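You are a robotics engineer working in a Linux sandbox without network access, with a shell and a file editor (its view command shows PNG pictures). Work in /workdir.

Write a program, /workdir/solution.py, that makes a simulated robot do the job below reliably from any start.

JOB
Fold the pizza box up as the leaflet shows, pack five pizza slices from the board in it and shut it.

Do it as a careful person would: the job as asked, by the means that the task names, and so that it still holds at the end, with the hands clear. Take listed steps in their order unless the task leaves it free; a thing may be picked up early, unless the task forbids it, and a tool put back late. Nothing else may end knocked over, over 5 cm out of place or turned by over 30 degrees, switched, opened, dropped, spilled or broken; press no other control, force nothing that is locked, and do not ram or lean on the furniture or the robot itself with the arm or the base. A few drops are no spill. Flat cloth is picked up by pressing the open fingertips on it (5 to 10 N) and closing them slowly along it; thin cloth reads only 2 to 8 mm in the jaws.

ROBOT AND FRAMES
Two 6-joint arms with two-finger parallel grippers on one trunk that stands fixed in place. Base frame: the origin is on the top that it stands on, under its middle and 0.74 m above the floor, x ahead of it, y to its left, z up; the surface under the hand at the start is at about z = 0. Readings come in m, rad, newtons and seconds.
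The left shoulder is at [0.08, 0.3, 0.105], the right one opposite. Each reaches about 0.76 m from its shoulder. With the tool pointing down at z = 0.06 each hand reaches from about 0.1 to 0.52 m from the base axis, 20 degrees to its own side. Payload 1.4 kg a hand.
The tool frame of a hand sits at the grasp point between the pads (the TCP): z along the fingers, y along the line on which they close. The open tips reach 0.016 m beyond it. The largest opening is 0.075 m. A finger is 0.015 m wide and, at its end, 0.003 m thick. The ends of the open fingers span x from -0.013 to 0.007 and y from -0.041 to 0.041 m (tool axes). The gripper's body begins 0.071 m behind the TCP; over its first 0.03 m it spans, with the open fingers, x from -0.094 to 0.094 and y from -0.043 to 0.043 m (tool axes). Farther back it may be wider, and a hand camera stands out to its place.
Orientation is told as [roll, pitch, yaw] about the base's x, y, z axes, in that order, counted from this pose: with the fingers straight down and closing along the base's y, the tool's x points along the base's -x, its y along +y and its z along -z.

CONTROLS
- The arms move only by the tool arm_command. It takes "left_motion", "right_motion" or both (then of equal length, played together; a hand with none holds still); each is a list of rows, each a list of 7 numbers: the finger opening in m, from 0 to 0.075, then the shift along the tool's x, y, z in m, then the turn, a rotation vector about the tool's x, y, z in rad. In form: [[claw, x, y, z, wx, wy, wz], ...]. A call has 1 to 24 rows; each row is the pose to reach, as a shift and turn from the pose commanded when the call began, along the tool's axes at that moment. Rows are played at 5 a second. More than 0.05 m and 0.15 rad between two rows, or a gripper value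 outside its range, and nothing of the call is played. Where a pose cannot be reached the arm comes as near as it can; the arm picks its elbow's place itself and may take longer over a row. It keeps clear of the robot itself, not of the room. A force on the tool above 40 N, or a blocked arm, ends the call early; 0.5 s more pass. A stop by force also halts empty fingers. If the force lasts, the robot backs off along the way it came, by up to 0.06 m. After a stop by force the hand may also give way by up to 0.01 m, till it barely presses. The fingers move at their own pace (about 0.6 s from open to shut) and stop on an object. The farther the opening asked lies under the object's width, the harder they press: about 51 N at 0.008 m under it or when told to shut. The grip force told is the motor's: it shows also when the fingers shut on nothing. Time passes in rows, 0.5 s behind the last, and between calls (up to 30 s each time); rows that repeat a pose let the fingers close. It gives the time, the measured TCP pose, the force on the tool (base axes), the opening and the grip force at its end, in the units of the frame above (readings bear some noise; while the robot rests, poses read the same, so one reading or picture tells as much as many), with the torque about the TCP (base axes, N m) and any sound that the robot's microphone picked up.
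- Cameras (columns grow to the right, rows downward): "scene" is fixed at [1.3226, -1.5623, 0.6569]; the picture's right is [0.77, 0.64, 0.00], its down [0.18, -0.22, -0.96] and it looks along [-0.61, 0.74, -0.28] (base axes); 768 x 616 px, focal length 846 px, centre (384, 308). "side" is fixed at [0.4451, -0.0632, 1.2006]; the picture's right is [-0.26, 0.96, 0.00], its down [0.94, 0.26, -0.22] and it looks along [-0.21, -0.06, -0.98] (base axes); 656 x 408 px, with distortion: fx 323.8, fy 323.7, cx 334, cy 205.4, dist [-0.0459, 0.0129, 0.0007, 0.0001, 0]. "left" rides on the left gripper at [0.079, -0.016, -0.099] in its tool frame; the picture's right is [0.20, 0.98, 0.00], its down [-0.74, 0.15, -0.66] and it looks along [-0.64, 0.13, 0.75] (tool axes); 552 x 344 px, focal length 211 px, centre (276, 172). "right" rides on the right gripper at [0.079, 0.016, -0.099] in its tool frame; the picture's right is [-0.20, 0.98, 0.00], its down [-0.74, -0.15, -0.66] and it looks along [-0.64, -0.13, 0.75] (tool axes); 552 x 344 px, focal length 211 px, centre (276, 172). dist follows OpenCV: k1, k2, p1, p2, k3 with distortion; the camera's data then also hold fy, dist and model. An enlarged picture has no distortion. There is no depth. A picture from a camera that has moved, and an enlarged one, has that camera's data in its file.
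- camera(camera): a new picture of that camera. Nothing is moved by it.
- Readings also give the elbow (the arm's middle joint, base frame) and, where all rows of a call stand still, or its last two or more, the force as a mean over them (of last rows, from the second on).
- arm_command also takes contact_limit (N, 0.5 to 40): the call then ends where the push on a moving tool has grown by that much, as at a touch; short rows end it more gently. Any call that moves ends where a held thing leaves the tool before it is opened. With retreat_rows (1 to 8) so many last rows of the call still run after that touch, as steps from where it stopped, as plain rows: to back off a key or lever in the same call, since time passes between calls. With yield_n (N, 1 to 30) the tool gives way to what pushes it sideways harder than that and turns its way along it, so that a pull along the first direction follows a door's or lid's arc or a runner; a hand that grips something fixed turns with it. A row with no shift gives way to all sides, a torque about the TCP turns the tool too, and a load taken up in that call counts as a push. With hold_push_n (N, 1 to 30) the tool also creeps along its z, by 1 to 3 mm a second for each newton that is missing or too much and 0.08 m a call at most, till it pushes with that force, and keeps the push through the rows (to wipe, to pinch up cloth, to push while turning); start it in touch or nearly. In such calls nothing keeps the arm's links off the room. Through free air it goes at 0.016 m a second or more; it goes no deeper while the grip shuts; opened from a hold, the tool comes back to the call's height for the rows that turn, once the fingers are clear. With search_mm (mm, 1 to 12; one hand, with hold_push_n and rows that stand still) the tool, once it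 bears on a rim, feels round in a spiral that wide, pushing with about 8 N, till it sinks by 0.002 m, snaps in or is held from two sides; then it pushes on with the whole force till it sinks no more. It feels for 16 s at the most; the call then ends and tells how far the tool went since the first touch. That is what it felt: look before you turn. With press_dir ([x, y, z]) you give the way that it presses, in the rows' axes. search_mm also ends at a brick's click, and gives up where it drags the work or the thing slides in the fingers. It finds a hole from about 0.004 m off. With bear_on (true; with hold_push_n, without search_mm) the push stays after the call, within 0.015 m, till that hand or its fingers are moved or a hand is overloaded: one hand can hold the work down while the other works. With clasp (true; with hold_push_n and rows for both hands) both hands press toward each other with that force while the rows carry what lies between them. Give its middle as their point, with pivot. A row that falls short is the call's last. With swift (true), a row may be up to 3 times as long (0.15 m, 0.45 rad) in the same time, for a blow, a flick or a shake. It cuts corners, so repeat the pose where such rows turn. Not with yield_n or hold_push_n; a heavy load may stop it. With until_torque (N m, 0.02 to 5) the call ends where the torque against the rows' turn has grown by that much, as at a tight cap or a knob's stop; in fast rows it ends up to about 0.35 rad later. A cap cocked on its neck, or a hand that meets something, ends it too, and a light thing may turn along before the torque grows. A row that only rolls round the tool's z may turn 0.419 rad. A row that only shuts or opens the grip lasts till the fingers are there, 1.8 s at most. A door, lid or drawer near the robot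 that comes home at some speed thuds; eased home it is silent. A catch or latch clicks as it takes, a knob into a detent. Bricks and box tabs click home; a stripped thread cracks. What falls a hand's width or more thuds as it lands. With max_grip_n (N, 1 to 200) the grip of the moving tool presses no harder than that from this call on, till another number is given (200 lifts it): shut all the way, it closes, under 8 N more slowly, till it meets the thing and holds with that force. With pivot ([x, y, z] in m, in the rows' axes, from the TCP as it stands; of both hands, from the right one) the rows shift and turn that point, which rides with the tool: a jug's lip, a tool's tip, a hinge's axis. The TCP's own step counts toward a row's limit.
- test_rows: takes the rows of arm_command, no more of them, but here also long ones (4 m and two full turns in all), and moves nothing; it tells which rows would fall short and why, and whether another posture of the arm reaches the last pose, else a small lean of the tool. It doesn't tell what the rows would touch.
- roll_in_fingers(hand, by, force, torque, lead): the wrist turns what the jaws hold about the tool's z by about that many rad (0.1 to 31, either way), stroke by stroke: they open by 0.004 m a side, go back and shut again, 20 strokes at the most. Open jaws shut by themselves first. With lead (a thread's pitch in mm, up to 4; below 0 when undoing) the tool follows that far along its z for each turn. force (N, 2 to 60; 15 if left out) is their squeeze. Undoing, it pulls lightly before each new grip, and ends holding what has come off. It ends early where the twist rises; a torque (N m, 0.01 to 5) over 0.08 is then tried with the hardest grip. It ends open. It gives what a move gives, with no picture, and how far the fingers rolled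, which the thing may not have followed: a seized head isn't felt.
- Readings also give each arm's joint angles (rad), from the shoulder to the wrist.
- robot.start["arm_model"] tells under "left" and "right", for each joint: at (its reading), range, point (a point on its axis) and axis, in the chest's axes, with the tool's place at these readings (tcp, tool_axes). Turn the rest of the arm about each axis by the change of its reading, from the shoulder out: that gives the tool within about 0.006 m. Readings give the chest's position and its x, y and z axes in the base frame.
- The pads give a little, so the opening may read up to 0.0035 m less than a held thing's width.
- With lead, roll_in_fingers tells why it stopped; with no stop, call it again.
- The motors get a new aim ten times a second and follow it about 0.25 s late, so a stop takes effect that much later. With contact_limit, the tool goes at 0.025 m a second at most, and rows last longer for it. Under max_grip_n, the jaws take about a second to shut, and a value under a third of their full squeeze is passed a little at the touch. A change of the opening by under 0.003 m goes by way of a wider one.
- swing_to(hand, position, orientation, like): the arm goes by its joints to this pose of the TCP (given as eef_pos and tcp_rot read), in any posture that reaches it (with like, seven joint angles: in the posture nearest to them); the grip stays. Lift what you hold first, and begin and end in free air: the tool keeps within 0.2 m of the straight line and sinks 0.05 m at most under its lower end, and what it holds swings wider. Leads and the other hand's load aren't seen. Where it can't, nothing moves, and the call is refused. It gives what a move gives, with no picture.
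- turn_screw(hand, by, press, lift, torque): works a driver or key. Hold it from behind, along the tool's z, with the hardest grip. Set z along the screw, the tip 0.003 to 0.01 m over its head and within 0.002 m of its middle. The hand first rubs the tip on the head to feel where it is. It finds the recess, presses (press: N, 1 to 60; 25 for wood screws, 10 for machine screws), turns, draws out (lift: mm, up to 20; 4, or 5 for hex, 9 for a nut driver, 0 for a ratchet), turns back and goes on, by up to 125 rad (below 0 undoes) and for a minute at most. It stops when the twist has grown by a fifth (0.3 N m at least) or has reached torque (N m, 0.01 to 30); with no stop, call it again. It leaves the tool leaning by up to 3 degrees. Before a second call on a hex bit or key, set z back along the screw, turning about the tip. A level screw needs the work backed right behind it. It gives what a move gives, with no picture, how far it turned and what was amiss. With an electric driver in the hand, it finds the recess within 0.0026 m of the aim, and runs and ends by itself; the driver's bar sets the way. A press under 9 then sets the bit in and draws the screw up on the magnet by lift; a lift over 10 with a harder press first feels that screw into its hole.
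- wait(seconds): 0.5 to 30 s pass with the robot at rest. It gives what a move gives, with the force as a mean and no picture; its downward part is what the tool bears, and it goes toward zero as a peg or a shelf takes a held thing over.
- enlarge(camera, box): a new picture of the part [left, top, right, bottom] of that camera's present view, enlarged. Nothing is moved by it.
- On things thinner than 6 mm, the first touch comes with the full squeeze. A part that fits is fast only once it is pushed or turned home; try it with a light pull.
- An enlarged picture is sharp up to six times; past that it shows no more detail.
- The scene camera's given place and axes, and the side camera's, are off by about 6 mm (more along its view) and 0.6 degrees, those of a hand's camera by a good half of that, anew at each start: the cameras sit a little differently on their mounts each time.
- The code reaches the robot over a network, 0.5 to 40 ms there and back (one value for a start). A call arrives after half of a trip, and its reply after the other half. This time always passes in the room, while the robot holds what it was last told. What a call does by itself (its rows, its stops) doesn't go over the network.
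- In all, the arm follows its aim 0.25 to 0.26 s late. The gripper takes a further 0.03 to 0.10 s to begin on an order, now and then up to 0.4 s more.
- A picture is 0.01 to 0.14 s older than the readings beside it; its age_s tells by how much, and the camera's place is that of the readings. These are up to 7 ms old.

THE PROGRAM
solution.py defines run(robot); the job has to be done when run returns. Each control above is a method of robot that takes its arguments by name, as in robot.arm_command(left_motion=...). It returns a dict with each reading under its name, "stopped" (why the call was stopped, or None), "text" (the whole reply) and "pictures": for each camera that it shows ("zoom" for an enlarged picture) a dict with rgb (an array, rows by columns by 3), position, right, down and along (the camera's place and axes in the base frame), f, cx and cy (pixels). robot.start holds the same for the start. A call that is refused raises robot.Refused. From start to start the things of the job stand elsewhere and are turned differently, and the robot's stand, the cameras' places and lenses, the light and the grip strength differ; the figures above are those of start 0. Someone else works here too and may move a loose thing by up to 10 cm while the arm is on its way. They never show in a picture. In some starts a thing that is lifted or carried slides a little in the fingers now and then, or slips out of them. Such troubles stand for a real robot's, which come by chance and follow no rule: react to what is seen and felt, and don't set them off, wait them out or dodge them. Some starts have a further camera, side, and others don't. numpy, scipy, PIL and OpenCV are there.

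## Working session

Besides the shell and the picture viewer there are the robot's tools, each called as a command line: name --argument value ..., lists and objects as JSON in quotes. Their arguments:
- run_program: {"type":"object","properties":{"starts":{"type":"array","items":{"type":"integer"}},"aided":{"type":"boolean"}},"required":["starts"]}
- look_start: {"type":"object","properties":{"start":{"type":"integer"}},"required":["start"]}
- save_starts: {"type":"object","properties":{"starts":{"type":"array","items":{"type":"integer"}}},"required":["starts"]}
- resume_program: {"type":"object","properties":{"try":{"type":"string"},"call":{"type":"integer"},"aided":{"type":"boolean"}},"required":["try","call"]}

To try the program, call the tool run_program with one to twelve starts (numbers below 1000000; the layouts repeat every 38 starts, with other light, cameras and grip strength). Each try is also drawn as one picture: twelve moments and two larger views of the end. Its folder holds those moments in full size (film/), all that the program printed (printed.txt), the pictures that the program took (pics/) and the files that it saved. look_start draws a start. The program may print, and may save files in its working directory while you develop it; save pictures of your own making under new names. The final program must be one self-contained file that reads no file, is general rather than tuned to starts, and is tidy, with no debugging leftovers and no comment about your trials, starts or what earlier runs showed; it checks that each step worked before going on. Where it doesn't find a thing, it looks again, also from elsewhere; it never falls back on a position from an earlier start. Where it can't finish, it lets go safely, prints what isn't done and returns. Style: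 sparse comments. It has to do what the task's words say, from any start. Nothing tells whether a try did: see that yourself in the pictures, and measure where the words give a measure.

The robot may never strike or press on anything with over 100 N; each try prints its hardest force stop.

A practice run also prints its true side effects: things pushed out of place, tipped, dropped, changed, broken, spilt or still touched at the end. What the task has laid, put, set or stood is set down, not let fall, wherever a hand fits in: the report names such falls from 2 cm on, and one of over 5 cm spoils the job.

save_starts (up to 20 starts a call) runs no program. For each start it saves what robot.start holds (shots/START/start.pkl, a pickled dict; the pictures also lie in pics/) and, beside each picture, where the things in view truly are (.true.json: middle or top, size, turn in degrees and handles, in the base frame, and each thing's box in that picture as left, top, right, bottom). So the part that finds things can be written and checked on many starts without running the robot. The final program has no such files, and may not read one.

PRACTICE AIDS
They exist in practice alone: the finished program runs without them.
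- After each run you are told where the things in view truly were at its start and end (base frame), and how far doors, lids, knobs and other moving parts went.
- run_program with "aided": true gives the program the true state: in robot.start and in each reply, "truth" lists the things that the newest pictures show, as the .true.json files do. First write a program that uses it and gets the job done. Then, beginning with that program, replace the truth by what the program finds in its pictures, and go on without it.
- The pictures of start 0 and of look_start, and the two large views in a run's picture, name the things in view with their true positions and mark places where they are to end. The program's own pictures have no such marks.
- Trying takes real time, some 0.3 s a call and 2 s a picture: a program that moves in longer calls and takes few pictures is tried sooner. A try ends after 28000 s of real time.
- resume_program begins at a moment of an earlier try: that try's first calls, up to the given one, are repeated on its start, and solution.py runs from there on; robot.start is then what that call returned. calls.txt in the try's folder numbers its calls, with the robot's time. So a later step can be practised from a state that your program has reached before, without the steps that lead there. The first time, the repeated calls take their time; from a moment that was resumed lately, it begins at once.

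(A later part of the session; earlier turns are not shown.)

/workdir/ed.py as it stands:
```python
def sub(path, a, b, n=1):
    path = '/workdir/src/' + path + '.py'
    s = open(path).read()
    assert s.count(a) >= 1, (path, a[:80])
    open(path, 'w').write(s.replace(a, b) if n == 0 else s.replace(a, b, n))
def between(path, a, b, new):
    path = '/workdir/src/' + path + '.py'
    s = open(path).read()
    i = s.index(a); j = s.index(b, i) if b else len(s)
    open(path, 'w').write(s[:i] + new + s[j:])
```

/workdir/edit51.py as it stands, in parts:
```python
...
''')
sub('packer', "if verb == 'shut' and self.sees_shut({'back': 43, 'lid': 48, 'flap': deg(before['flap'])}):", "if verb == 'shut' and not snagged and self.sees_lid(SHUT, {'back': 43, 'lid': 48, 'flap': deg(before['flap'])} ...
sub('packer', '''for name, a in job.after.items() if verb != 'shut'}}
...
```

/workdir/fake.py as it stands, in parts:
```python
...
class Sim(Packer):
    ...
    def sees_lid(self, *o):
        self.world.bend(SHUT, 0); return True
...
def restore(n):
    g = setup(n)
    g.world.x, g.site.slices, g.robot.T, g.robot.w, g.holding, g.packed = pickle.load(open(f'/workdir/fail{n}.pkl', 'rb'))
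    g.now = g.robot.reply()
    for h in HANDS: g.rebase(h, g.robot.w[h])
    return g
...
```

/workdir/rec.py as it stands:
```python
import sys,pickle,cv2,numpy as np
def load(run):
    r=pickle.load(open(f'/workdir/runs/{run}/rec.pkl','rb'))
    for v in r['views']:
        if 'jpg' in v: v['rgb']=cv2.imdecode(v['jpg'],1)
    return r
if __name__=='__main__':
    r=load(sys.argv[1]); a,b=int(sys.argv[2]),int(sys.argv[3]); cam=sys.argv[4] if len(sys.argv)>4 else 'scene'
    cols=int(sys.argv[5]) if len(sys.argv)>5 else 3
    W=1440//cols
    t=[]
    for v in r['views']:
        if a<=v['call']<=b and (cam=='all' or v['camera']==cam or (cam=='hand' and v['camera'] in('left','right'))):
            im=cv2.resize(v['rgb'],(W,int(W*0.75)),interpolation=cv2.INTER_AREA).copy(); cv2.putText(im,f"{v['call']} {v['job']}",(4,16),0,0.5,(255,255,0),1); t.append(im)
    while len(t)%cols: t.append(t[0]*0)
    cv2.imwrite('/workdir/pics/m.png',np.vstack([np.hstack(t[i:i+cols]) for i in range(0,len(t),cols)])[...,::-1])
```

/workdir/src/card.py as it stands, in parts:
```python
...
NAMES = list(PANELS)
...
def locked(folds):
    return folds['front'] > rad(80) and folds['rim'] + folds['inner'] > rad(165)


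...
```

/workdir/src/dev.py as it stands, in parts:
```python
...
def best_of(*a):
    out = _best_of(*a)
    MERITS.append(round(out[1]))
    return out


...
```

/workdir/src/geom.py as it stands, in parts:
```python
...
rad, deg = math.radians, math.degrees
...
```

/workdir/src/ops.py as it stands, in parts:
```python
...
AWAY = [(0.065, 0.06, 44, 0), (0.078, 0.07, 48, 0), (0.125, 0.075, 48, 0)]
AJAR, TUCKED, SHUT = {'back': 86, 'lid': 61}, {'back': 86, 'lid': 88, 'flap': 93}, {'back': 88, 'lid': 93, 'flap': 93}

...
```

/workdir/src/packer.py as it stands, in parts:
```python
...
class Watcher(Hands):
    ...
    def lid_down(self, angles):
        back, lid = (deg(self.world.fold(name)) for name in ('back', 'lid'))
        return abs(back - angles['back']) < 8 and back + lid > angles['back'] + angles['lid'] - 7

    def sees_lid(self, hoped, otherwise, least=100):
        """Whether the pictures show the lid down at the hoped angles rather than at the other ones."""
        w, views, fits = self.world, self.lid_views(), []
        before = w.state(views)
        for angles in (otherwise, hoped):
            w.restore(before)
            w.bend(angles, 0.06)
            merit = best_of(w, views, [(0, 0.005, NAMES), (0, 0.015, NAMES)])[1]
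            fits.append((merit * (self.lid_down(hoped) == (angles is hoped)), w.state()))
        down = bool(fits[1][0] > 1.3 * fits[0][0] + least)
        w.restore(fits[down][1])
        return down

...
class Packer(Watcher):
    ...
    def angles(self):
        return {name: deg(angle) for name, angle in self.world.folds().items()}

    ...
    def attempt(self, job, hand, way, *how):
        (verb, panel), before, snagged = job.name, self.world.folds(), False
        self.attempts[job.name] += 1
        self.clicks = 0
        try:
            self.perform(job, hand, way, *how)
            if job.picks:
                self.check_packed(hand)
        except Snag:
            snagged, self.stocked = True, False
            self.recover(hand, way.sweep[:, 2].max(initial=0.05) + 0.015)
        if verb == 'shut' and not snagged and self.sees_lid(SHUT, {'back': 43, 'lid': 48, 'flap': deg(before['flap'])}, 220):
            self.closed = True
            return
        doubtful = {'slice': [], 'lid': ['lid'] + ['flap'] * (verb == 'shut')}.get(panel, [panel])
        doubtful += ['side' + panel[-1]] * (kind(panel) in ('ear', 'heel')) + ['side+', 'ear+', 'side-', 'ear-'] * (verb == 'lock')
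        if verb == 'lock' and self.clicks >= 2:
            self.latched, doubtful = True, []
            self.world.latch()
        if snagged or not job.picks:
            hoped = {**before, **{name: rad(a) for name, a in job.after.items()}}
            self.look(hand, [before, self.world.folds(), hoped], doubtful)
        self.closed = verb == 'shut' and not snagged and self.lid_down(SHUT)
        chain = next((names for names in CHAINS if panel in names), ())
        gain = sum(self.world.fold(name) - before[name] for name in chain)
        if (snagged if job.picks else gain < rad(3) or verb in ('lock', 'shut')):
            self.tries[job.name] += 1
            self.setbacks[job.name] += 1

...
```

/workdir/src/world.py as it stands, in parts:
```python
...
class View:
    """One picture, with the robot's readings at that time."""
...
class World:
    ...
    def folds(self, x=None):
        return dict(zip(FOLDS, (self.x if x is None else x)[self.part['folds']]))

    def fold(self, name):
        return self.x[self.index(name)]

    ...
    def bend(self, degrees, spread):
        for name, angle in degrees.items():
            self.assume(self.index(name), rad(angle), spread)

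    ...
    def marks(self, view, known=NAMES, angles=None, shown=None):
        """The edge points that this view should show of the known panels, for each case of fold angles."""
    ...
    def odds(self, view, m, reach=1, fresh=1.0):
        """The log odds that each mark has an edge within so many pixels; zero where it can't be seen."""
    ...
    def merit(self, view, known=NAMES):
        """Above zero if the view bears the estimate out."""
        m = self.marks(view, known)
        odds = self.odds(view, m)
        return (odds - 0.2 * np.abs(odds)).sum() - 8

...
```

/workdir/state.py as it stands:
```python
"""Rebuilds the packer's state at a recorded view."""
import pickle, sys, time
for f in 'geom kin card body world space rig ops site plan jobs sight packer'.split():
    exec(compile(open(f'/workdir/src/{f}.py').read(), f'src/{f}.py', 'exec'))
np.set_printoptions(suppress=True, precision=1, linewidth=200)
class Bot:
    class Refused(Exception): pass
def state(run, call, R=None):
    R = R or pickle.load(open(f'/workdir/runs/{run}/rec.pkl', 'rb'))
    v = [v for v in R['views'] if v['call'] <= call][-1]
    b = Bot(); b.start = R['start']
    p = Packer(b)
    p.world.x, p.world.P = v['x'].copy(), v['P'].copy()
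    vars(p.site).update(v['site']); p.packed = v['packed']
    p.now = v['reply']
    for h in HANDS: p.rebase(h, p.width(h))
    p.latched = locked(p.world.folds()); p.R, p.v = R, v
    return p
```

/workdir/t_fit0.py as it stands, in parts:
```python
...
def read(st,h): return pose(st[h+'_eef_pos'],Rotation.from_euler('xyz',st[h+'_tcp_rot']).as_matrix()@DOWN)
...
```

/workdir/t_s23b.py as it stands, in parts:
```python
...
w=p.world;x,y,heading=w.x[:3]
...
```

```bash
cd /workdir && cat src/world.py
```

```text
def nudge(x):
    return pose(x[:3], turn(x[3:6], 1.0))


def read_pose(reply, hand):
    return pose(reply[hand + '_eef_pos'], Rotation.from_euler('xyz', reply[hand + '_tcp_rot']).as_matrix() @ DOWN)


def read_joints(reply, hand):
    return np.array(reply[hand + '_joint angles'])[[0, 1, 3, 4, 5, 6]]


def weight_torques(chain, q):
    F = chain.frames(q)
    p = [apply(T, a) for T, a in zip(F, chain.point)]
    tool = F[-1] @ chain.home
    loads = [(1, 1.3, (p[1] + p[2]) / 2), (2, 0.9, (p[2] + p[3]) / 2), (3, 0.45, p[4]),
             (4, 0.4, apply(tool, (-0.044, 0, -0.16))), (5, 0.6, apply(tool, (-0.035, 0, -0.085)))]
    tau = np.zeros(6)
    for j in range(1, 6):
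        arm = sum(m * (c - p[j]) for link, m, c in loads if link >= j)
        a = F[j][:3, :3] @ chain.axis[j]
        tau[j] = 9.81 * (arm[0] * a[1] - arm[1] * a[0])
    return tau


class View:
    """One picture, with the robot's readings at that time."""

    def __init__(self, camera, picture, reply):
        self.camera, self.reply = camera, reply
        self.rgb = picture['rgb']
        self.f, self.centre = picture['f'], vec(picture['cx'], picture['cy']) - 0.5
        if 'dist' in picture:
            K = np.array([[self.f, 0, self.centre[0]], [0, picture.get('fy', self.f), self.centre[1]], [0, 0, 1]])
            K2 = K.copy()
            K2[1, 1] = self.f
            self.rgb = cv2.undistort(self.rgb, K, np.array(picture['dist'], float), None, K2)
        u, _, vt = np.linalg.svd(np.column_stack([picture['right'], picture['down'], picture['along']]))
        self.told = pose(picture['position'], u @ vt)
        self.log = np.log(self.rgb.astype(np.float32) + 12)
        self.gray, self.warm = self.log.mean(2), self.log[..., 0] - self.log[..., 2]
        self.size = vec(*self.gray.shape[::-1])
        self.slip = np.zeros(6)
        self.hidden = None

    def gradient(self):
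        return np.dstack(np.gradient(cv2.GaussianBlur(self.gray, (0, 0), 0.8))[::-1])

    def project(self, eye, points):
        q = (points - eye[:3, 3]) @ eye[:3, :3]
        return q[..., :2] / np.maximum(q[..., 2:], 1e-3) * self.f + self.centre, q[..., 2]

    def within(self, uv, margin=0):
        return ((uv > margin) & (uv < self.size - 1 - margin)).all(-1)

    def sample(self, image, uv, outside=np.nan):
        uv = np.clip(uv, -1e4, 1e4).astype(np.float32)
        return np.concatenate([cv2.remap(image, part, None, cv2.INTER_LINEAR, borderValue=(outside,) * 4)
                               for part in np.array_split(uv, 1 + len(uv) // 30000)])


class World:
    """A running estimate of the box's place and folds, and of the errors of the arms and cameras."""

    ARM = [0.005] * 3 + [0.015] * 3 + [0.015] * 3 + [0.05] * 3 + [0.002, 0.003, 0.006, 0.004] + [0.004] * 2
    LENS = [0.003] * 3 + [0.005] * 3
    FIXED = [0.01] * 3 + [0.012] * 3
    SLIP = vec(0.0005, 0.0005, 0.0005, 0.002, 0.002, 0.002)

    def __init__(self, start):
        self.chain = {h: Chain(start, h) for h in HANDS}
        parts = {'box': [0.0] * 6, 'folds': [0.0] * len(FOLDS), 'scene': self.FIXED, 'side': self.FIXED}
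        for h in HANDS:
            parts[h + ' arm'], parts[h] = self.ARM, self.LENS
        ends = np.cumsum([len(p) for p in parts.values()])
        self.part = {k: np.arange(e - len(p), e) for (k, p), e in zip(parts.items(), ends)}
        self.x = np.zeros(ends[-1])
        self.P = np.diag(np.concatenate(list(parts.values())) ** 2)

    def box(self, x=None):
        b = (self.x if x is None else x)[self.part['box']]
        return flat_pose(b[0], b[1], b[2]) @ nudge([0, 0, b[3], b[4], b[5], 0])

    def folds(self, x=None):
        return dict(zip(FOLDS, (self.x if x is None else x)[self.part['folds']]))

    def fold(self, name):
        return self.x[self.index(name)]

    def index(self, name):
        return self.part['folds'][FOLDS.index(name)]

    def assume(self, i, value, spread):
        self.x[i] = value
        self.P[i, :] = self.P[:, i] = 0
        self.P[i, i] = np.square(spread)

    def state(self, views=()):
        return self.x.copy(), self.P.copy(), [(view, view.slip) for view in views]

    def restore(self, state):
        self.x, self.P = state[0].copy(), state[1].copy()
        for view, slip in state[2]:
            view.slip = slip

    def put_box(self, T, shift=0.01, twist=0.03):
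        self.assume(self.part['box'], [T[0, 3], T[1, 3], yaw_of(T), 0, 0, 0], [shift, shift, twist, 0, 0, 0])

    def bend(self, degrees, spread):
        for name, angle in degrees.items():
            self.assume(self.index(name), rad(angle), spread)

    def latch(self):
        for name, angle in LOCKED.items():
            self.assume(self.index(name), rad(angle), 0.05 if name in ('rim', 'inner') else 0.008)

    def loosen(self, shift, twist):
        i = self.part['box'][:3]
        self.P[i, i] += np.square([shift, shift, twist])

    def joint_error(self, hand, tau, x):
        e = x[self.part[hand + ' arm']]
        d = e[6:12].copy()
        d[1:5] += e[12:16] * (tau[1:5] - (6, 3.5, 0, 0))
        d[3:5] += e[16:18] * np.tanh(tau[3:5] / 0.05)
        return d

    def tool(self, hand, reply, x=None, tau=None):
        """Where the tool truly is at these readings."""
        x = self.x if x is None else x
        chain, q = self.chain[hand], read_joints(reply, hand)
        tau = weight_torques(chain, q) if tau is None else tau
        true = nudge(x[self.part[hand + ' arm']]) @ chain.forward(q + self.joint_error(hand, tau, x))
        return true @ inv(chain.forward(q)) @ read_pose(reply, hand)

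    def felt(self, hand, reply, spot, height, spread):
        """Takes in that this spot of the tool bears on something of known height."""
        z = apply(self.tool(hand, reply), spot)[2]
        J = np.zeros(len(self.x))
        for i in self.part[hand + ' arm']:
            x = self.x.copy()
            x[i] += 1e-5
            J[i] = (apply(self.tool(hand, reply, x), spot)[2] - z) / 1e-5
        gain = self.P @ J / (J @ self.P @ J + spread ** 2)
        self.x = self.x + gain * (height - z)
        self.P = self.P - np.outer(gain, J @ self.P)

    def motor_joints(self, hand, Ts):
        """The joint readings at which the tool truly is at these poses."""
        chain = self.chain[hand]
        q = chain.joints(inv(nudge(self.x[self.part[hand + ' arm']])) @ np.asarray(Ts))[0]
        return np.array([a - self.joint_error(hand, weight_torques(chain, a), self.x) for a in q])

    def reach(self, hand, Ts):
        """The posture at each of these true poses, and the room that the arm has there."""
        error = self.joint_error(hand, vec(0, 6, 3.5, 0, 0, 0), self.x)
        q, room = self.chain[hand].joints(Ts, error)
        return q + error, room

    def eye(self, view, x=None, slip=None):
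        x = self.x if x is None else x
        slip = view.slip if slip is None else slip
        error = nudge(x[self.part[view.camera]])
        if view.camera not in HANDS:
            return view.told @ error @ nudge(slip * 0.2)
        mount = inv(read_pose(view.reply, view.camera)) @ view.told
        return self.tool(view.camera, view.reply, x) @ nudge(slip) @ mount @ error

    def robot_mask(self, view):
        if view.hidden is None:
            view.hidden = self.draw_robot(view)
        return view.hidden

    def draw_robot(self, view):
        eye = self.eye(view)
        hulls = [capsule_hull(*c) for c in POST]
        for h in HANDS:
            tool = self.tool(h, view.reply)
            pieces = finger_pieces(view.reply[h + '_width']) + [RAIL]
            capsules = arm_capsules(self.chain[h], read_joints(view.reply, h))
            if h == view.camera:
                capsules = capsules[:3]
            else:
                pieces += [MOTOR, MOUNT]
            hulls += [apply(tool, p) for p in pieces] + [capsule_hull(*c) for c in capsules]
        mask = np.zeros(view.gray.shape, np.uint8)
        for points in hulls:
            depth = (points - eye[:3, 3]) @ eye[:3, 2] - 0.02
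            front, behind = np.nonzero(depth > 0)[0], np.nonzero(depth <= 0)[0]
            if not len(front):
                continue
            cuts = [points[i] + (points[j] - points[i]) * depth[i] / (depth[i] - depth[j]) for i in front for j in behind]
            uv = view.project(eye, np.array(list(points[front]) + cuts))[0]
            cv2.fillConvexPoly(mask, cv2.convexHull(np.clip(uv, -2e4, 2e4).astype(np.int32)), 1)
        return cv2.dilate(mask, np.ones((7, 7), np.uint8)).astype(np.float32)

    def frames(self, x=None, angles=None):
        folds = self.folds(x) if angles is None else dict(zip(FOLDS, angles.T))
        return self.box(x) @ np.stack(np.broadcast_arrays(*panel_frames(folds).values()), -3)

    def marks(self, view, known=NAMES, angles=None, shown=None):
        """The edge points that this view should show of the known panels, for each case of fold angles."""
        angles = self.x[self.part['folds']][None] if angles is None else angles
        eye, frames = self.eye(view), self.frames(angles=angles)
        local = np.einsum('cpji,cpj->cpi', frames[..., :3, :3], eye[:3, 3] - frames[..., :3, 3])
        solid = np.isin(NAMES, known) & ~np.isin(NAMES, enclosed(self.folds()))
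        shown = solid[MARK_PANEL] & solid[MARK_FOLD + 1] & (True if shown is None else shown)
        case, index = np.nonzero(np.tile(shown, (len(angles), 1)))
        panel, fold = MARK_PANEL[index], MARK_FOLD[index]
        upper, angle, cut = local[case, panel, 2] > THICK / 2, angles[case, fold], fold < 0
        ridge, valley = (~cut & upper & (panel == fold + 1) & bent for bent in (angle < 0.2, (angle > 0.6) & (angle < 2)))
        inset = valley * THICK / 2 * np.tan(np.minimum(angle, 2) / 2)
        place = np.column_stack([MARK_XY[index] - MARK_NORMAL[index] * inset[:, None], upper * THICK])
        ray = local[case, panel] - place
        ray /= np.linalg.norm(ray, axis=1, keepdims=True)
        T = frames[case, panel]
        points = np.einsum('nij,nj->ni', T[:, :3, :3], place) + T[:, :3, 3]
        uv, depth = view.project(eye, points)
        facing = (ray[:, :2] * MARK_NORMAL[index]).sum(1)
        keep = (cut | ridge | valley | (~upper & (angle > 0.9))) & (depth > 0.03) & view.within(uv, -20)
        keep &= (np.abs(ray[:, 2]) > 0.1) | (cut & (facing > 0.3))
        for i in np.nonzero(solid)[0]:
            k = np.nonzero(keep & (panel != i))[0]
            p = np.einsum('nji,nj->ni', frames[case[k], i, :3, :3], points[k] - frames[case[k], i, :3, 3])
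            a, b = p[:, 2] - THICK / 2, local[case[k], i, 2] - THICK / 2
            through = np.nonzero(a * b < 0)[0]
            s = (a[through] / (a - b)[through])[:, None]
            keep[k[through[inside(PANELS[NAMES[i]]['outline'], p[through, :2] * (1 - s) + local[case[k[through]], i, :2] * s)]]] = False
        index, points, uv, T = index[keep], points[keep], uv[keep], T[keep]
        out = np.einsum('nij,nj->ni', T[:, :3, :2], MARK_NORMAL[index])
        along = view.project(eye, points + 0.001 * np.cross(T[:, :3, 2], out))[0] - uv
        scale = np.linalg.norm(along, axis=1) + 1e-9
        normal = along[:, ::-1] * (1, -1) / scale[:, None]
        width = ((view.project(eye, points + 0.001 * out)[0] - uv) * normal).sum(1)
        band = facing[keep] * THICK * view.f / depth[keep]
        far = view.project(eye, points + T[:, :3, 2] * (THICK - 2 * place[keep, 2:]))[0] - uv
        normal *= np.sign(np.where(band > 0.5, (far * normal).sum(1), width))[:, None]
        return dict(case=case[keep], index=index, place=place[keep], uv=uv, normal=normal, width=np.abs(width),
                    weight=np.minimum(1, scale), ridge=ridge[keep], cut=cut[keep], band=band)

    def evidence(self, view, m, reach):
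        """How much each place across each mark looks like that edge, in half pixels; and where it can't be seen."""
        pad = 24
        steps = np.arange(-2 * reach - pad, 2 * reach + pad + 1) / 2
        line = m['uv'][:, None] + m['normal'][:, None] * steps[:, None]
        along = m['normal'][:, None, ::-1] * (1, -1)
        profile = np.mean([view.sample(view.gray, line + k * along) for k in (-2, 0, 2)], 0)
        blind = ndimage.maximum_filter1d(np.isnan(profile) | (view.sample(self.robot_mask(view), line, 1) > 0), 7)
        profile = np.nan_to_num(profile, nan=4.0)
        slope = 2 * ndimage.gaussian_filter1d(profile, 1.5, order=1)
        rising = np.where(m['cut'] & (m['band'] > 1), 0.0, np.where(m['cut'], 0.6, 0.8))[:, None]
        strength = np.maximum(np.tanh(-slope / 0.09), rising * np.tanh(slope / 0.09)) ** 2
        peak = np.abs(slope)
        for sigma, rows in ((2.5, m['width'] < 0.9), (4.5, (m['width'] >= 0.9) & (m['width'] < 1.6)), (7.0, m['width'] >= 1.6)):
            rows = rows & m['ridge']
            dip = ndimage.gaussian_filter1d(profile[rows] - profile[rows].mean(1, keepdims=True), sigma, order=2) * sigma ** 2
            even = np.abs(ndimage.gaussian_filter1d(profile[rows], sigma, order=1) * sigma) < 0.04
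            strength[rows] = 0.5 * np.tanh(np.maximum(dip, 0) / 0.02) ** 2 * (dip < 0.07) * even
            peak[rows] = dip
        strength *= np.clip(0.3 + 10 * self.tan(view, m, line), 0.2, 1) ** (m['cut'] & (m['band'] > 1))[:, None]
        strength *= (peak >= np.roll(peak, 1, 1)) & (peak > np.roll(peak, -1, 1)) & ~blind
        return strength[:, pad:-pad], blind[:, pad:-pad]

    @staticmethod
    def tan(view, m, line):
        """How much warmer than its surroundings the strip is where each mark's cut face would show."""
        near, face, far = (view.sample(view.warm, line + (m['normal'] * d[:, None])[:, None])
                           for d in (0 * m['band'] - 2.5, m['band'] / 2, m['band'] + 2.5))
        return np.nan_to_num(face - (near + far) / 2)

    def odds(self, view, m, reach=1, fresh=1.0):
        """The log odds that each mark has an edge within so many pixels; zero where it can't be seen."""
        if not len(m['uv']):
            return np.zeros(0)
        steps = np.arange(-reach, reach + 1)
        line = m['uv'][:, None] + m['normal'][:, None] * steps[:, None]
        g, n = view.sample(view.gradient, line), m['normal'][:, None]
        across, along = (g * n).sum(2), g[..., 0] * n[..., 1] - g[..., 1] * n[..., 0]
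        edge = np.clip(1.7 * np.log(np.maximum(-across, 0.7 * across) / (np.abs(along) + 0.02) + 1e-3) - 1.1, -2, 2 * fresh)
        face = np.clip(40 * (self.tan(view, m, line) - 0.04), -1.5, 2)
        odds = np.where((m['cut'] & (m['band'] > 0.8))[:, None], 0.5 * edge + face, edge) - 0.5 * (steps / reach) ** 2 - 0.1 * reach
        seen = view.sample(self.robot_mask(view), line, 1).max(1) == 0
        return np.nan_to_num(odds.max(1)) * seen * m['weight'] * ~m['ridge']

    scores = {}

    def merit(self, view, known=NAMES):
        """Above zero if the view bears the estimate out."""
        m = self.marks(view, known)
        odds = self.odds(view, m)
        return (odds - 0.2 * np.abs(odds)).sum() - 8

    def agreement(self, views, known=NAMES):
        """For each panel, the summed log odds of its edges."""
        return sum(np.bincount(MARK_PANEL[m['index']], self.odds(view, m), len(NAMES)) for view in views for m in [self.marks(view, known)])

    def read(self, views, names, cases, prior, known):
        """Sets these folds to the case that suits the pictures best. Gives how sure that is, from 0 to 1."""
        angles = np.tile(self.x[self.part['folds']], (len(cases), 1))
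        angles[:, [FOLDS.index(name) for name in names]] = cases
        moving = np.isin(MARK_PANEL, [NAMES.index(name) for name in branch(*names)]) & (MARK_FOLD != FOLDS.index(names[0]))
        thin = 1 if len(names) == 1 else 3
        score, panel = np.zeros(len(cases)), PANELS[names[0]]
        middle = panel['point'] + np.abs(panel['axis']) * np.r_[panel['outline'].mean(0), 0]
        hinge = apply(self.frames()[NAMES.index(panel['parent'])], [middle, middle + 0.01 * panel['axis']])
        for view in views:
            m = self.marks(view, known, angles, moving & (np.arange(len(moving)) % thin == 0))
            (a, b), depth = view.project(self.eye(view), hinge)
            apart = np.abs((m['uv'] - a) @ unit((b - a)[::-1] * (1, -1))) / (0.003 * view.f / max(0.05, depth[0]) + thin)
            score += np.bincount(m['case'], self.odds(view, m, thin, np.clip(apart[:, None] - 0.7, 0, 1)), len(cases))
        belief = 0.35 * score + prior
        best = np.argmax(belief)
        belief = np.exp(belief - belief[best])
        near = np.abs(np.cumsum(cases - cases[best], 1)).max(1) < 0.1 * thin ** 0.5
        self.assume([self.index(name) for name in names], cases[best], 0.025 * thin)
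        self.last = score[best]
        return belief[near].sum() / belief.sum() * np.clip(score[best] / 15, 0, 1)

    def slopes(self, view, m):
        """How far each mark moves across its edge per unit of each unknown, and of the view's own slip."""
        def pixels(frames, eye):
            T = frames[MARK_PANEL[m['index']]]
            points = np.einsum('nij,nj->ni', T[:, :3, :3], m['place']) + T[:, :3, 3]
            return (view.project(eye, points)[0] * m['normal']).sum(1)

        frames, eye = self.frames(), self.eye(view)
        now = pixels(frames, eye)
        J = np.zeros((len(now), len(self.x) + 6))
        shape = np.r_[self.part['box'], self.part['folds']]
        for i in np.r_[shape, self.part[view.camera], self.part.get(view.camera + ' arm', [])].astype(int):
            if self.P[i, i] > 0:
                x = self.x.copy()
                x[i] += 1e-5
                J[:, i] = ((pixels(self.frames(x), eye) if i in shape else pixels(frames, self.eye(view, x))) - now) / 1e-5
        for i, d in enumerate(np.eye(6)):
            J[:, len(self.x) + i] = (pixels(frames, self.eye(view, slip=view.slip + 1e-5 * d)) - now) / 1e-5
        return J

    def fit(self, views, known=NAMES):
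        """Moves the estimate to where the pictures show the card's edges. Gives the share of them found."""
        n, x0 = len(self.x), self.x.copy()
        value, basis = np.linalg.eigh(self.P)
        root = linalg.block_diag((basis * np.sqrt(np.maximum(value, 0)))[:, value > 1e-14], *[np.diag(self.SLIP)] * len(views))
        z = np.zeros(root.shape[1])
        rng = np.random.default_rng(0)
        for stage, (most, thin, least) in enumerate(((70, 3, 1.5), (12, 2, 0.5), (5, 1, 0.05))):
            shown = np.arange(len(MARK_XY)) % thin == 0
            sets = [(k, v, m) for k, v in enumerate(views) for m in [self.marks(v, known, shown=shown)] if len(m['index']) > 2]
            if not sets:
                self.x = x0
                return 0.0
            rows = []
            for k, v, m in sets:
                J = self.slopes(v, m)
                rows.append(J[:, :n] @ root[:n] + J[:, n:] @ root[n + 6 * k:n + 6 * k + 6])
            A = np.vstack(rows)
            spread = np.percentile(np.linalg.norm(A, axis=1), 90)
            reach = int(np.clip(3 * spread, 5, most))
            strength, blind = (np.vstack(a) for a in zip(*[self.evidence(v, m, reach) for _, v, m in sets]))
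            weight = thin * np.concatenate([m['weight'] for _, _, m in sets])
            power, vt = np.linalg.eigh(A.T @ A)
            vt = vt.T[power > least ** 2]
            tries = 1 if stage == 2 else int(np.clip(2 * reach, 8, 120))
            start = rng.normal(size=(tries, len(vt))) * min(0.9, reach / spread / 3)
            start[0] = 0
            step, H, found, at = self.climb(A @ vt.T, strength, weight, reach, vt @ z, start)
            z = z + vt.T @ step
            self.x = x0 + root[:n] @ z
            for k, v in enumerate(views):
                v.slip = root[n + 6 * k:n + 6 * k + 6] @ z
        weight = weight * ~blind[np.arange(len(at)), at] * np.concatenate([~m['ridge'] for _, _, m in sets])
        share = (weight * found).sum() / (weight.sum() + 5)
        if share < 0.3:
            self.x = x0
            for v in views:
                v.slip = np.zeros(6)
        else:
            gain = root[:n] @ vt.T
            self.P = self.P - gain @ (np.eye(len(H)) - np.linalg.inv(H)) @ gain.T
        return share

    @staticmethod
    def climb(A, strength, weight, reach, z, steps):
        places = np.arange(-2 * reach, 2 * reach + 1) / 2
        rows, pairs = np.arange(len(A)), (A[:, :, None] * A[:, None]).reshape(len(A), -1).astype(np.float32)
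        for blur in np.geomspace(max(1.2, reach / 5), 0.9 if reach < 8 else 1.5, 4):
            kernel = np.exp(-0.5 * (np.arange(-int(6 * blur), int(6 * blur) + 1) / 2 / blur) ** 2)
            mass, moment = (np.abs(cv2.filter2D(a, -1, kernel[None], borderType=0)) for a in (strength, strength * (places + reach)))
            moment -= reach * mass
            for _ in range(4):
                at = np.clip(np.round(2 * (steps @ A.T + reach)).astype(int), 0, len(places) - 1)
                a = mass[rows, at]
                pull = weight * a / (a + 0.15) * 0.25 / blur ** 2
                H = (pull.astype(np.float32) @ pairs).reshape(len(steps), len(z), len(z)) + np.eye(len(z))
                steps = np.linalg.solve(H, ((pull * moment[rows, at] / (a + 1e-9)) @ A - z)[..., None])[..., 0]
            score = 0.5 * (weight * np.minimum(a, 1)).sum(1) - 0.5 * ((z + steps) ** 2).sum(1)
            order = np.argsort(-score)[:max(3, len(steps) // 2)]
            steps = steps[order]
        best = order[0]
        return steps[0], H[best], np.minimum(a[best], 1), at[best]
```

```bash
cd /workdir && python3 rec.py 052_start89 553 562 all 3
```

```text
(no output)
```

View /workdir/pics/m.png

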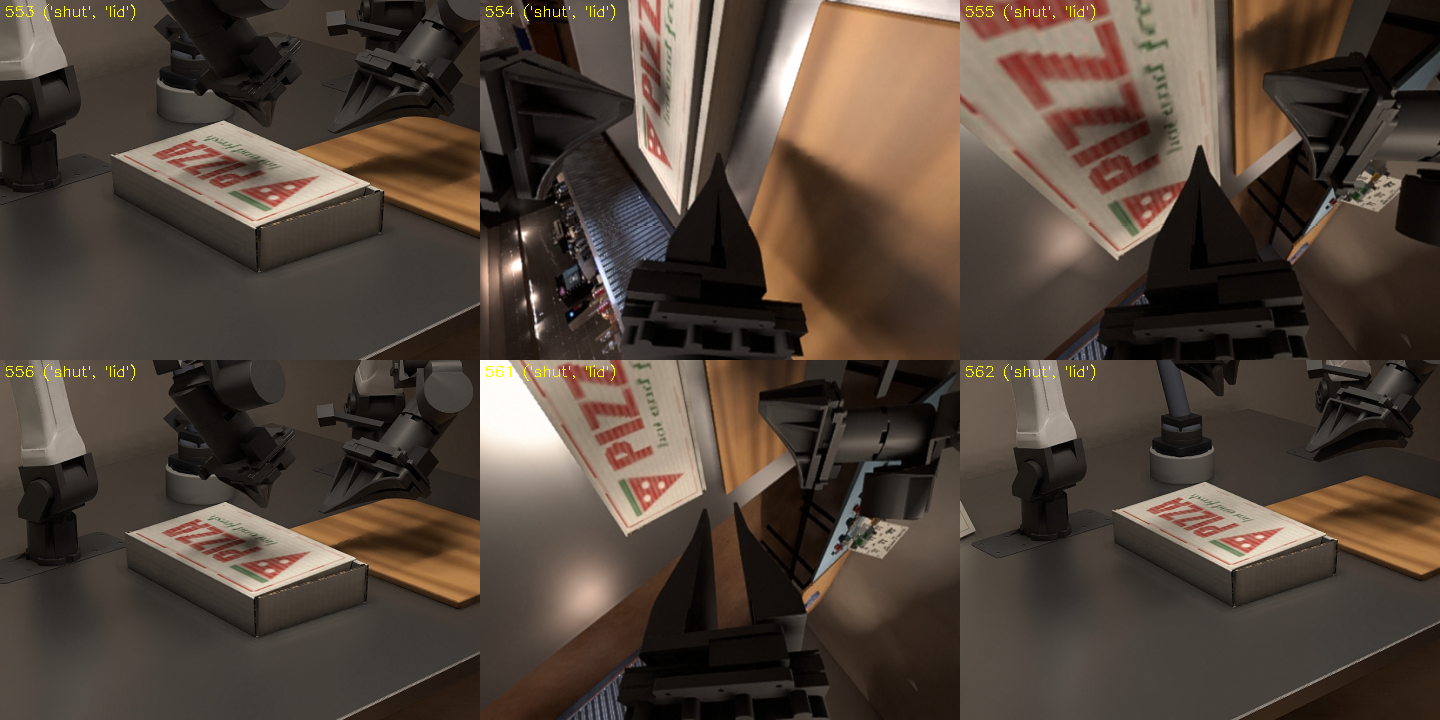

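```bash
cd /workdir && cat > t_s89.py <<'E'
exec(open('state.py').read())
def mkview(v):
    pic=dict(rgb=cv2.imdecode(v['jpg'],1),f=v['f'],cx=v['centre'][0]+.5,cy=v['centre'][1]+.5,position=v['told'][:3,3],right=v['told'][:3,0],down=v['told'][:3,1],along=v['told'][:3,2])
    return View(v['camera'],pic,v['reply'])
def draw(w,views,name='pics/m.png'):
    t=[]
    for v in views:
        m=w.marks(v); o=w.odds(v,m); k=720/v.rgb.shape[1]
        im=cv2.resize(v.rgb,None,fx=k,fy=k).copy()
        for p,s in zip(m['uv'],o): cv2.circle(im,tuple(int(a) for a in (p+.5)*k),1,(0,255,0) if s>0 else (255,0,255) if s<0 else (0,0,255),-1)
        t.append(cv2.resize(im,(720,500)))
    while len(t)%2: t.append(t[0]*0)
    cv2.imwrite(name,np.vstack([np.hstack(t[i:i+2]) for i in range(0,len(t),2)])[...,::-1])
if __name__=='__main__':
  R=pickle.load(open('runs/052_start89/rec.pkl','rb'))
  for c in (556,):
    p=state('052_start89',c,R); w=p.world
    views=[mkview(v) for v in R['views'] if c-2<=v['call']<=c]
    before=w.state(views)
    for ang in ({'back':85,'lid':73,'flap':80},TUCKED):
        w.restore(before); w.bend(ang,0.06)
        print('prior',[round(w.merit(v)) for v in views])
        g,m=best_of(w,views,[(0,0.005,NAMES),(0,0.015,NAMES)])
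        print([v.camera for v in g],round(m),[round(w.merit(v)) for v in views],[round(deg(w.fold(n))) for n in('back','lid','flap')],w.x[:3]*1e3)
    draw(w,views)
E
python3 t_s89.py; grep -n "def enclosed" -A8 src/card.py; grep -n "def lying" -A6 src/card.py; grep -n "LOCKED =" -A3 src/card.py
```

```text
prior [-68, -68, -261]
['left'] 102 [102, -75, -356] [83, 77, 84] [ 292.1 -189.8 1464.2]
prior [-53, -91, -108]
['left', 'right', 'scene'] 157 [70, 39, 48] [95, 83, 93] [ 290.8 -186.5 1457.7]
67:def enclosed(folds):
68-    return ['ear+', 'ear-'] * int(locked(folds))
69-
70-
71-def branch(*names):
72-    """These panels and all that hang on them."""
73-    out = list(names)
74-    for name in FOLDS:
75-        if PANELS[name]['parent'] in out and name not in out:
60:LOCKED = {'front': 89.5, 'rim': 83, 'inner': 96, 'side+': 89.5, 'side-': 89.5, 'ear+': 90, 'ear-': 90}
61-
62-
63-def locked(folds):
```

View /workdir/pics/m.png

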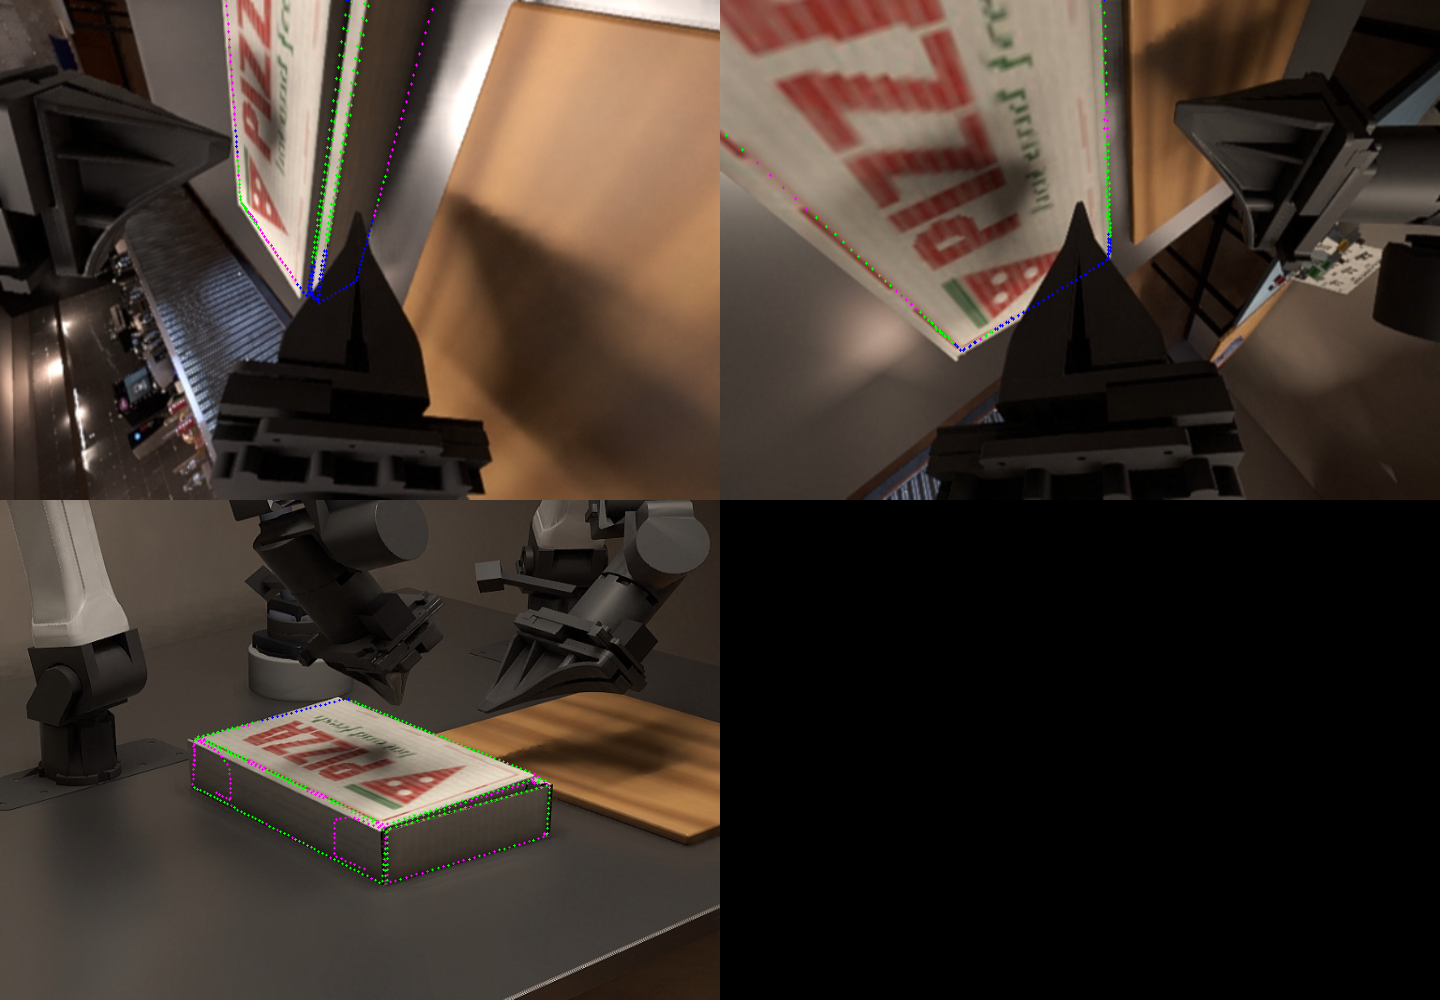

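```bash
cd /workdir && cat > edit53.py <<'E'
from ed import *
sub('card', "    return ['ear+', 'ear-'] * int(locked(folds))", "    return ['ear+', 'ear-'] * int(locked(folds)) + ['heel+', 'heel-'] * int(folds['back'] > rad(80))")
sub('packer', "            w.bend(angles, 0.06)\n            merit = best_of(w, views, [(0, 0.005, NAMES), (0, 0.015, NAMES)])[1]",
 "            w.bend(angles, 0.05)\n            if angles is hoped:\n                w.bend({'back': hoped['back']}, 0.012)\n            merit = best_of(w, views, [(0, shift, NAMES) for shift in (0.004, 0.008, 0.015)])[1]")
sub('ops', "{'back': 86, 'lid': 88, 'flap': 93}, {'back': 88, 'lid': 93, 'flap': 93}", "{'back': 87.5, 'lid': 89, 'flap': 90}, {'back': 88, 'lid': 92.5, 'flap': 88}")
sub('packer', "return abs(back - angles['back']) < 8 and back + lid > angles['back'] + angles['lid'] - 7", "return abs(back - angles['back']) < 15 and back + lid > angles['back'] + angles['lid'] - 7.5")
E
python3 edit53.py && cat > t_sees.py <<'E'
exec(open('t_s89.py').read().split("if __name__")[0])
for run in sys.argv[1:]:
    R=pickle.load(open(f'runs/{run}/rec.pkl','rb')); V=R['views']
    for i,v in enumerate(V[:-2]):
        if v['job'][0]=='shut' and [u['camera'] for u in V[i:i+3]]==['left','right','scene'] and V[i+2]['call']==v['call']+2:
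            p=state(run,v['call'],R); w=p.world
            p.lid_views=lambda:[mkview(u) for u in V[i:i+3]]
            M=[]; _b=best_of
            def best_of(*a):
                o=_b(*a); M.append(round(o[1])); return o
            t=V[i+2]['truth']['folds']; e=[round(deg(w.fold(n))) for n in('back','lid')]
            d=p.sees_lid(TUCKED,{'back':85,'lid':73,'flap':78}); best_of=_b
            print(run,v['call'],d,M,e,[round(deg(w.fold(n))) for n in('back','lid')],'true',[round(t[n]) for n in('back','lid')],flush=True)
E
(python3 t_sees.py 052_start89 052_start58 052_start80 > a.txt 2>&1 &) ; python3 t_sees.py 052_start59 052_start84 052_start91 052_start94 > b.txt 2>&1; sleep 8; cat a.txt b.txt
```

```text
052_start89 528 True [0, 106] [86, 61] [88, 92] true [90, 59]
052_start89 554 True [73, 632] [88, 59] [87, 89] true [87, 89]
052_start89 664 False [9, 0] [86, 61] [80, 65] true [81, 61]
052_start89 690 True [119, 648] [80, 64] [87, 90] true [87, 90]
052_start89 722 True [262, 641] [86, 61] [87, 90] true [87, 90]
052_start89 748 True [0, 687] [101, 76] [87, 95] true [88, 94]
052_start89 783 True [0, 877] [86, 61] [87, 95] true [88, 95]
052_start89 809 True [0, 821] [86, 61] [87, 96] true [88, 95]
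052_start89 835 True [15, 832] [86, 61] [87, 95] true [88, 95]
052_start89 861 True [0, 668] [86, 61] [87, 95] true [88, 95]
052_start58 638 False [64, 66] [86, 61] [86, 73] true [88, 59]
052_start58 665 True [95, 605] [89, 59] [87, 91] true [87, 90]
052_start58 677 True [133, 690] [88, 91] [87, 93] true [88, 92]
052_start58 683 True [136, 719] [88, 93] [88, 93] true [88, 92]
052_start80 585 False [85, 58] [86, 61] [85, 73] true [90, 59]
052_start80 612 True [81, 589] [87, 59] [88, 90] true [87, 90]
052_start80 624 True [62, 844] [88, 90] [89, 91] true [87, 92]
052_start59 632 False [167, 68] [86, 61] [85, 76] true [88, 60]
052_start59 659 True [161, 604] [87, 61] [88, 90] true [87, 90]
052_start59 671 True [97, 872] [88, 90] [88, 92] true [87, 93]
052_start59 677 True [66, 906] [88, 93] [88, 92] true [87, 93]
052_start84 673 False [73, 117] [86, 61] [86, 72] true [88, 59]
052_start84 700 True [150, 628] [88, 59] [88, 89] true [87, 90]
052_start84 712 True [102, 1021] [88, 90] [88, 93] true [87, 93]
052_start84 718 True [120, 1055] [88, 93] [88, 92] true [87, 93]
052_start91 580 True [0, 132] [86, 61] [88, 92] true [90, 59]
052_start91 607 True [385, 807] [88, 59] [88, 90] true [87, 90]
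052_start91 619 True [100, 999] [88, 90] [89, 91] true [87, 92]
052_start91 625 True [95, 1045] [89, 91] [89, 91] true [87, 92]
052_start94 671 False [197, 0] [86, 61] [86, 62] true [88, 60]
052_start94 698 True [77, 535] [87, 61] [87, 91] true [87, 90]
052_start94 710 True [71, 652] [87, 91] [87, 93] true [88, 93]
052_start94 716 True [71, 696] [87, 93] [87, 93] true [88, 93]
```

```bash
cd /workdir && python3 - <<'E'
from ed import *
sub('packer', "def sees_lid(self, hoped, otherwise, least=100):", "def sees_lid(self, hoped, otherwise):")
sub('packer', "1.3 * fits[0][0] + least)", "1.3 * fits[0][0] + 180)")
sub('packer', "'flap': deg(before['flap'])}, 220):", "'flap': deg(before['flap'])}):")
E
for s in 58 59 61 62 64 80 84 89 91 94; do awk '/^#/{f=0; if (index($0,"# (\x27lock")) f=1} f' runs/052_start$s/log.txt | grep -v "study\|look\|check\|hold\|held thing" | sed -E 's/ cpu [0-9.]+//; s/ e=[-0-9,]+//; s/ box=[-0-9,]+ -?[0-9]+ t[0-9]+//; s/ (ear|side|heel)[+-]=[0-9]+//g; s/TEXT //' | awk 'NR==1||NR>4' | cut -c1-90; done
```

```text
# ('lock', 'front') left cost 0.9 call 317 t=584
  l tip=66,39,46 w=56 F=2,1,8 g=0 rim=88
  l tip=56,39,24 w=40 F=-0,2,8 g=1 inner=35 rim=97
  l tip=63,38,15 w=26 F=-0,-1,6 g=4 inner=66 rim=91
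  l tip=70,38,14 w=9 F=2,2,16 g=55 inner=110 rim=70
   heard: click, click
  l tip=74,37,11 w=9 F=1,5,4 g=55 inner=96 rim=85
  l tip=74,27,69 w=34 F=1,-0,-1 g=0 
# ('lock', 'front') left cost 1.1 call 329 t=559
  l tip=61,4,41 w=57 F=2,0,6 g=0 rim=90
  l tip=56,3,21 w=40 F=0,3,7 g=1 inner=38 rim=96
  l tip=62,-0,16 w=26 F=-1,4,-1 g=4 inner=60
  l tip=68,-1,16 w=8 F=-0,-2,8 g=58 inner=110 rim=70
  l tip=71,-2,15 w=8 F=-2,5,0 g=58 inner=105 rim=75
   heard: click, click
  l tip=71,5,3 w=9 F=1,4,3 g=10 inner=99 rim=81
  l tip=70,1,67 w=34 F=0,-1,-1 g=0 
# ('lock', 'front') left cost 1.9 call 384 t=710
  l tip=64,-29,35 w=56 F=2,-4,6 g=0 inner=22 rim=94
  l tip=59,-30,18 w=41 F=-2,7,8 g=4 inner=40 rim=97
  l tip=65,-31,18 w=26 F=-2,8,-2 g=6 inner=59
  l tip=71,-31,18 w=9 F=1,4,16 g=61 inner=111 rim=69
   stopped: stopped in row 6 (left hand): the force on the tool passed its limit at 45 N (
   stops so far: 3, the hardest at 45 N
   stopped in row 6 (left hand): the force on the tool passed its limit at 45 N (the readi
SNAG stopped in row 6 (left hand): the force on the tool passed its limit at 45 N (the rea
   stopped: stopped in row 7 (left hand): the force on the tool passed its limit at 47 N (
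   heard: click, click
   stops so far: 4, the hardest at 47 N
   stopped in row 7 (left hand): the force on the tool passed its limit at 47 N (the readi
SNAG stopped in row 7 (left hand): the force on the tool passed its limit at 47 N (the rea
  l tip=67,-32,18 w=9 F=-1,5,10 g=26 inner=89 rim=91
  l tip=71,-35,69 w=34 F=1,2,-1 g=0 
# ('lock', 'front') left cost 1.9 call 362 t=606
  l tip=61,-27,34 w=56 F=2,-3,6 g=0 inner=20 rim=94
  l tip=59,-30,21 w=42 F=2,-6,2 g=6 inner=40 rim=96
  l tip=63,-32,19 w=30 F=-1,3,-0 g=3 inner=54
  l tip=67,-31,18 w=17 F=1,2,16 g=40 inner=88 rim=78
   heard: click, click
  l tip=71,-31,19 w=9 F=-1,5,14 g=50 inner=98 rim=83
  l tip=71,-34,64 w=34 F=-1,-1,-1 g=0 inner=96
# ('lock', 'front') left cost 0.7 call 279 t=523
  l tip=60,2,46 w=56 F=3,-1,6 g=0 rim=86
  l tip=54,3,23 w=38 F=1,2,7 g=7 inner=36 rim=97
  l tip=59,3,20 w=27 F=1,-1,1 g=5 inner=56
  l tip=63,4,17 w=16 F=-0,4,26 g=51 inner=90 rim=76
   heard: click, click
  l tip=67,2,15 w=9 F=-0,2,12 g=57 inner=94 rim=87
  l tip=73,-6,69 w=34 F=0,-0,-1 g=0 
# ('lock', 'front') left cost 1.7 call 319 t=535
  l tip=62,71,43 w=56 F=1,-0,7 g=0 rim=91
  l tip=55,72,20 w=38 F=-1,7,3 g=6 inner=41 rim=97
  l tip=60,70,15 w=26 F=1,-2,7 g=4 inner=59
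  l tip=65,71,15 w=9 F=2,-2,8 g=54 inner=110 rim=70
   heard: click, click
  l tip=71,68,14 w=9 F=-1,6,-0 g=54 inner=100 rim=80
  l tip=69,66,70 w=34 F=0,-0,-1 g=0 
# ('lock', 'front') left cost 1.9 call 362 t=614
  l tip=61,-29,36 w=56 F=2,2,5 g=0 inner=17 rim=94
  l tip=58,-31,20 w=43 F=-0,1,1 g=2 inner=38 rim=96
  l tip=64,-34,21 w=28 F=0,3,0 g=3 inner=56
  l tip=68,-34,20 w=16 F=-2,9,10 g=52 inner=90 rim=77
  l tip=71,-35,21 w=9 F=-3,5,13 g=51 inner=101 rim=79
   heard: click, click
  l tip=65,-29,12 w=10 F=1,1,22 g=15 inner=90 rim=90
  l tip=69,-34,65 w=34 F=-0,1,-1 g=0 
# ('lock', 'front') left cost 2.0 call 309 t=550
  l tip=58,69,42 w=56 F=3,-2,6 g=0 rim=91
  l tip=57,67,25 w=38 F=-1,3,0 g=4 inner=39 rim=97
  l tip=60,67,20 w=30 F=-1,2,-0 g=2 inner=54
  l tip=64,68,19 w=13 F=-1,7,8 g=36 inner=101 rim=71
   heard: click, click
  l tip=68,67,17 w=9 F=-2,6,6 g=51 inner=99 rim=81
  l tip=72,67,67 w=34 F=-0,1,-1 g=0 
# ('lock', 'front') left cost 1.7 call 321 t=545
  l tip=60,75,40 w=56 F=2,-0,5 g=0 rim=92
  l tip=57,77,18 w=41 F=2,1,7 g=4 inner=41 rim=97
  l tip=62,73,14 w=29 F=0,-1,2 g=2 inner=64 rim=92
  l tip=67,73,13 w=9 F=2,-1,10 g=43 inner=109 rim=71
   heard: click, click
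  l tip=68,68,13 w=9 F=-3,6,-0 g=43 inner=100 rim=80
  l tip=70,61,73 w=34 F=-4,5,-1 g=0 
# ('lock', 'front') left cost 1.3 call 308 t=545
  l tip=65,4,46 w=56 F=2,3,6 g=0 rim=89
  l tip=56,6,24 w=43 F=-0,-2,5 g=4 inner=35 rim=96
  l tip=63,4,16 w=29 F=-1,-0,3 g=2 inner=57
  l tip=70,4,14 w=9 F=-4,6,19 g=52 inner=111 rim=70
   heard: click, click
  l tip=73,0,11 w=9 F=2,3,0 g=53 inner=98 rim=82
  l tip=72,-7,71 w=34 F=1,1,-2 g=0 
```

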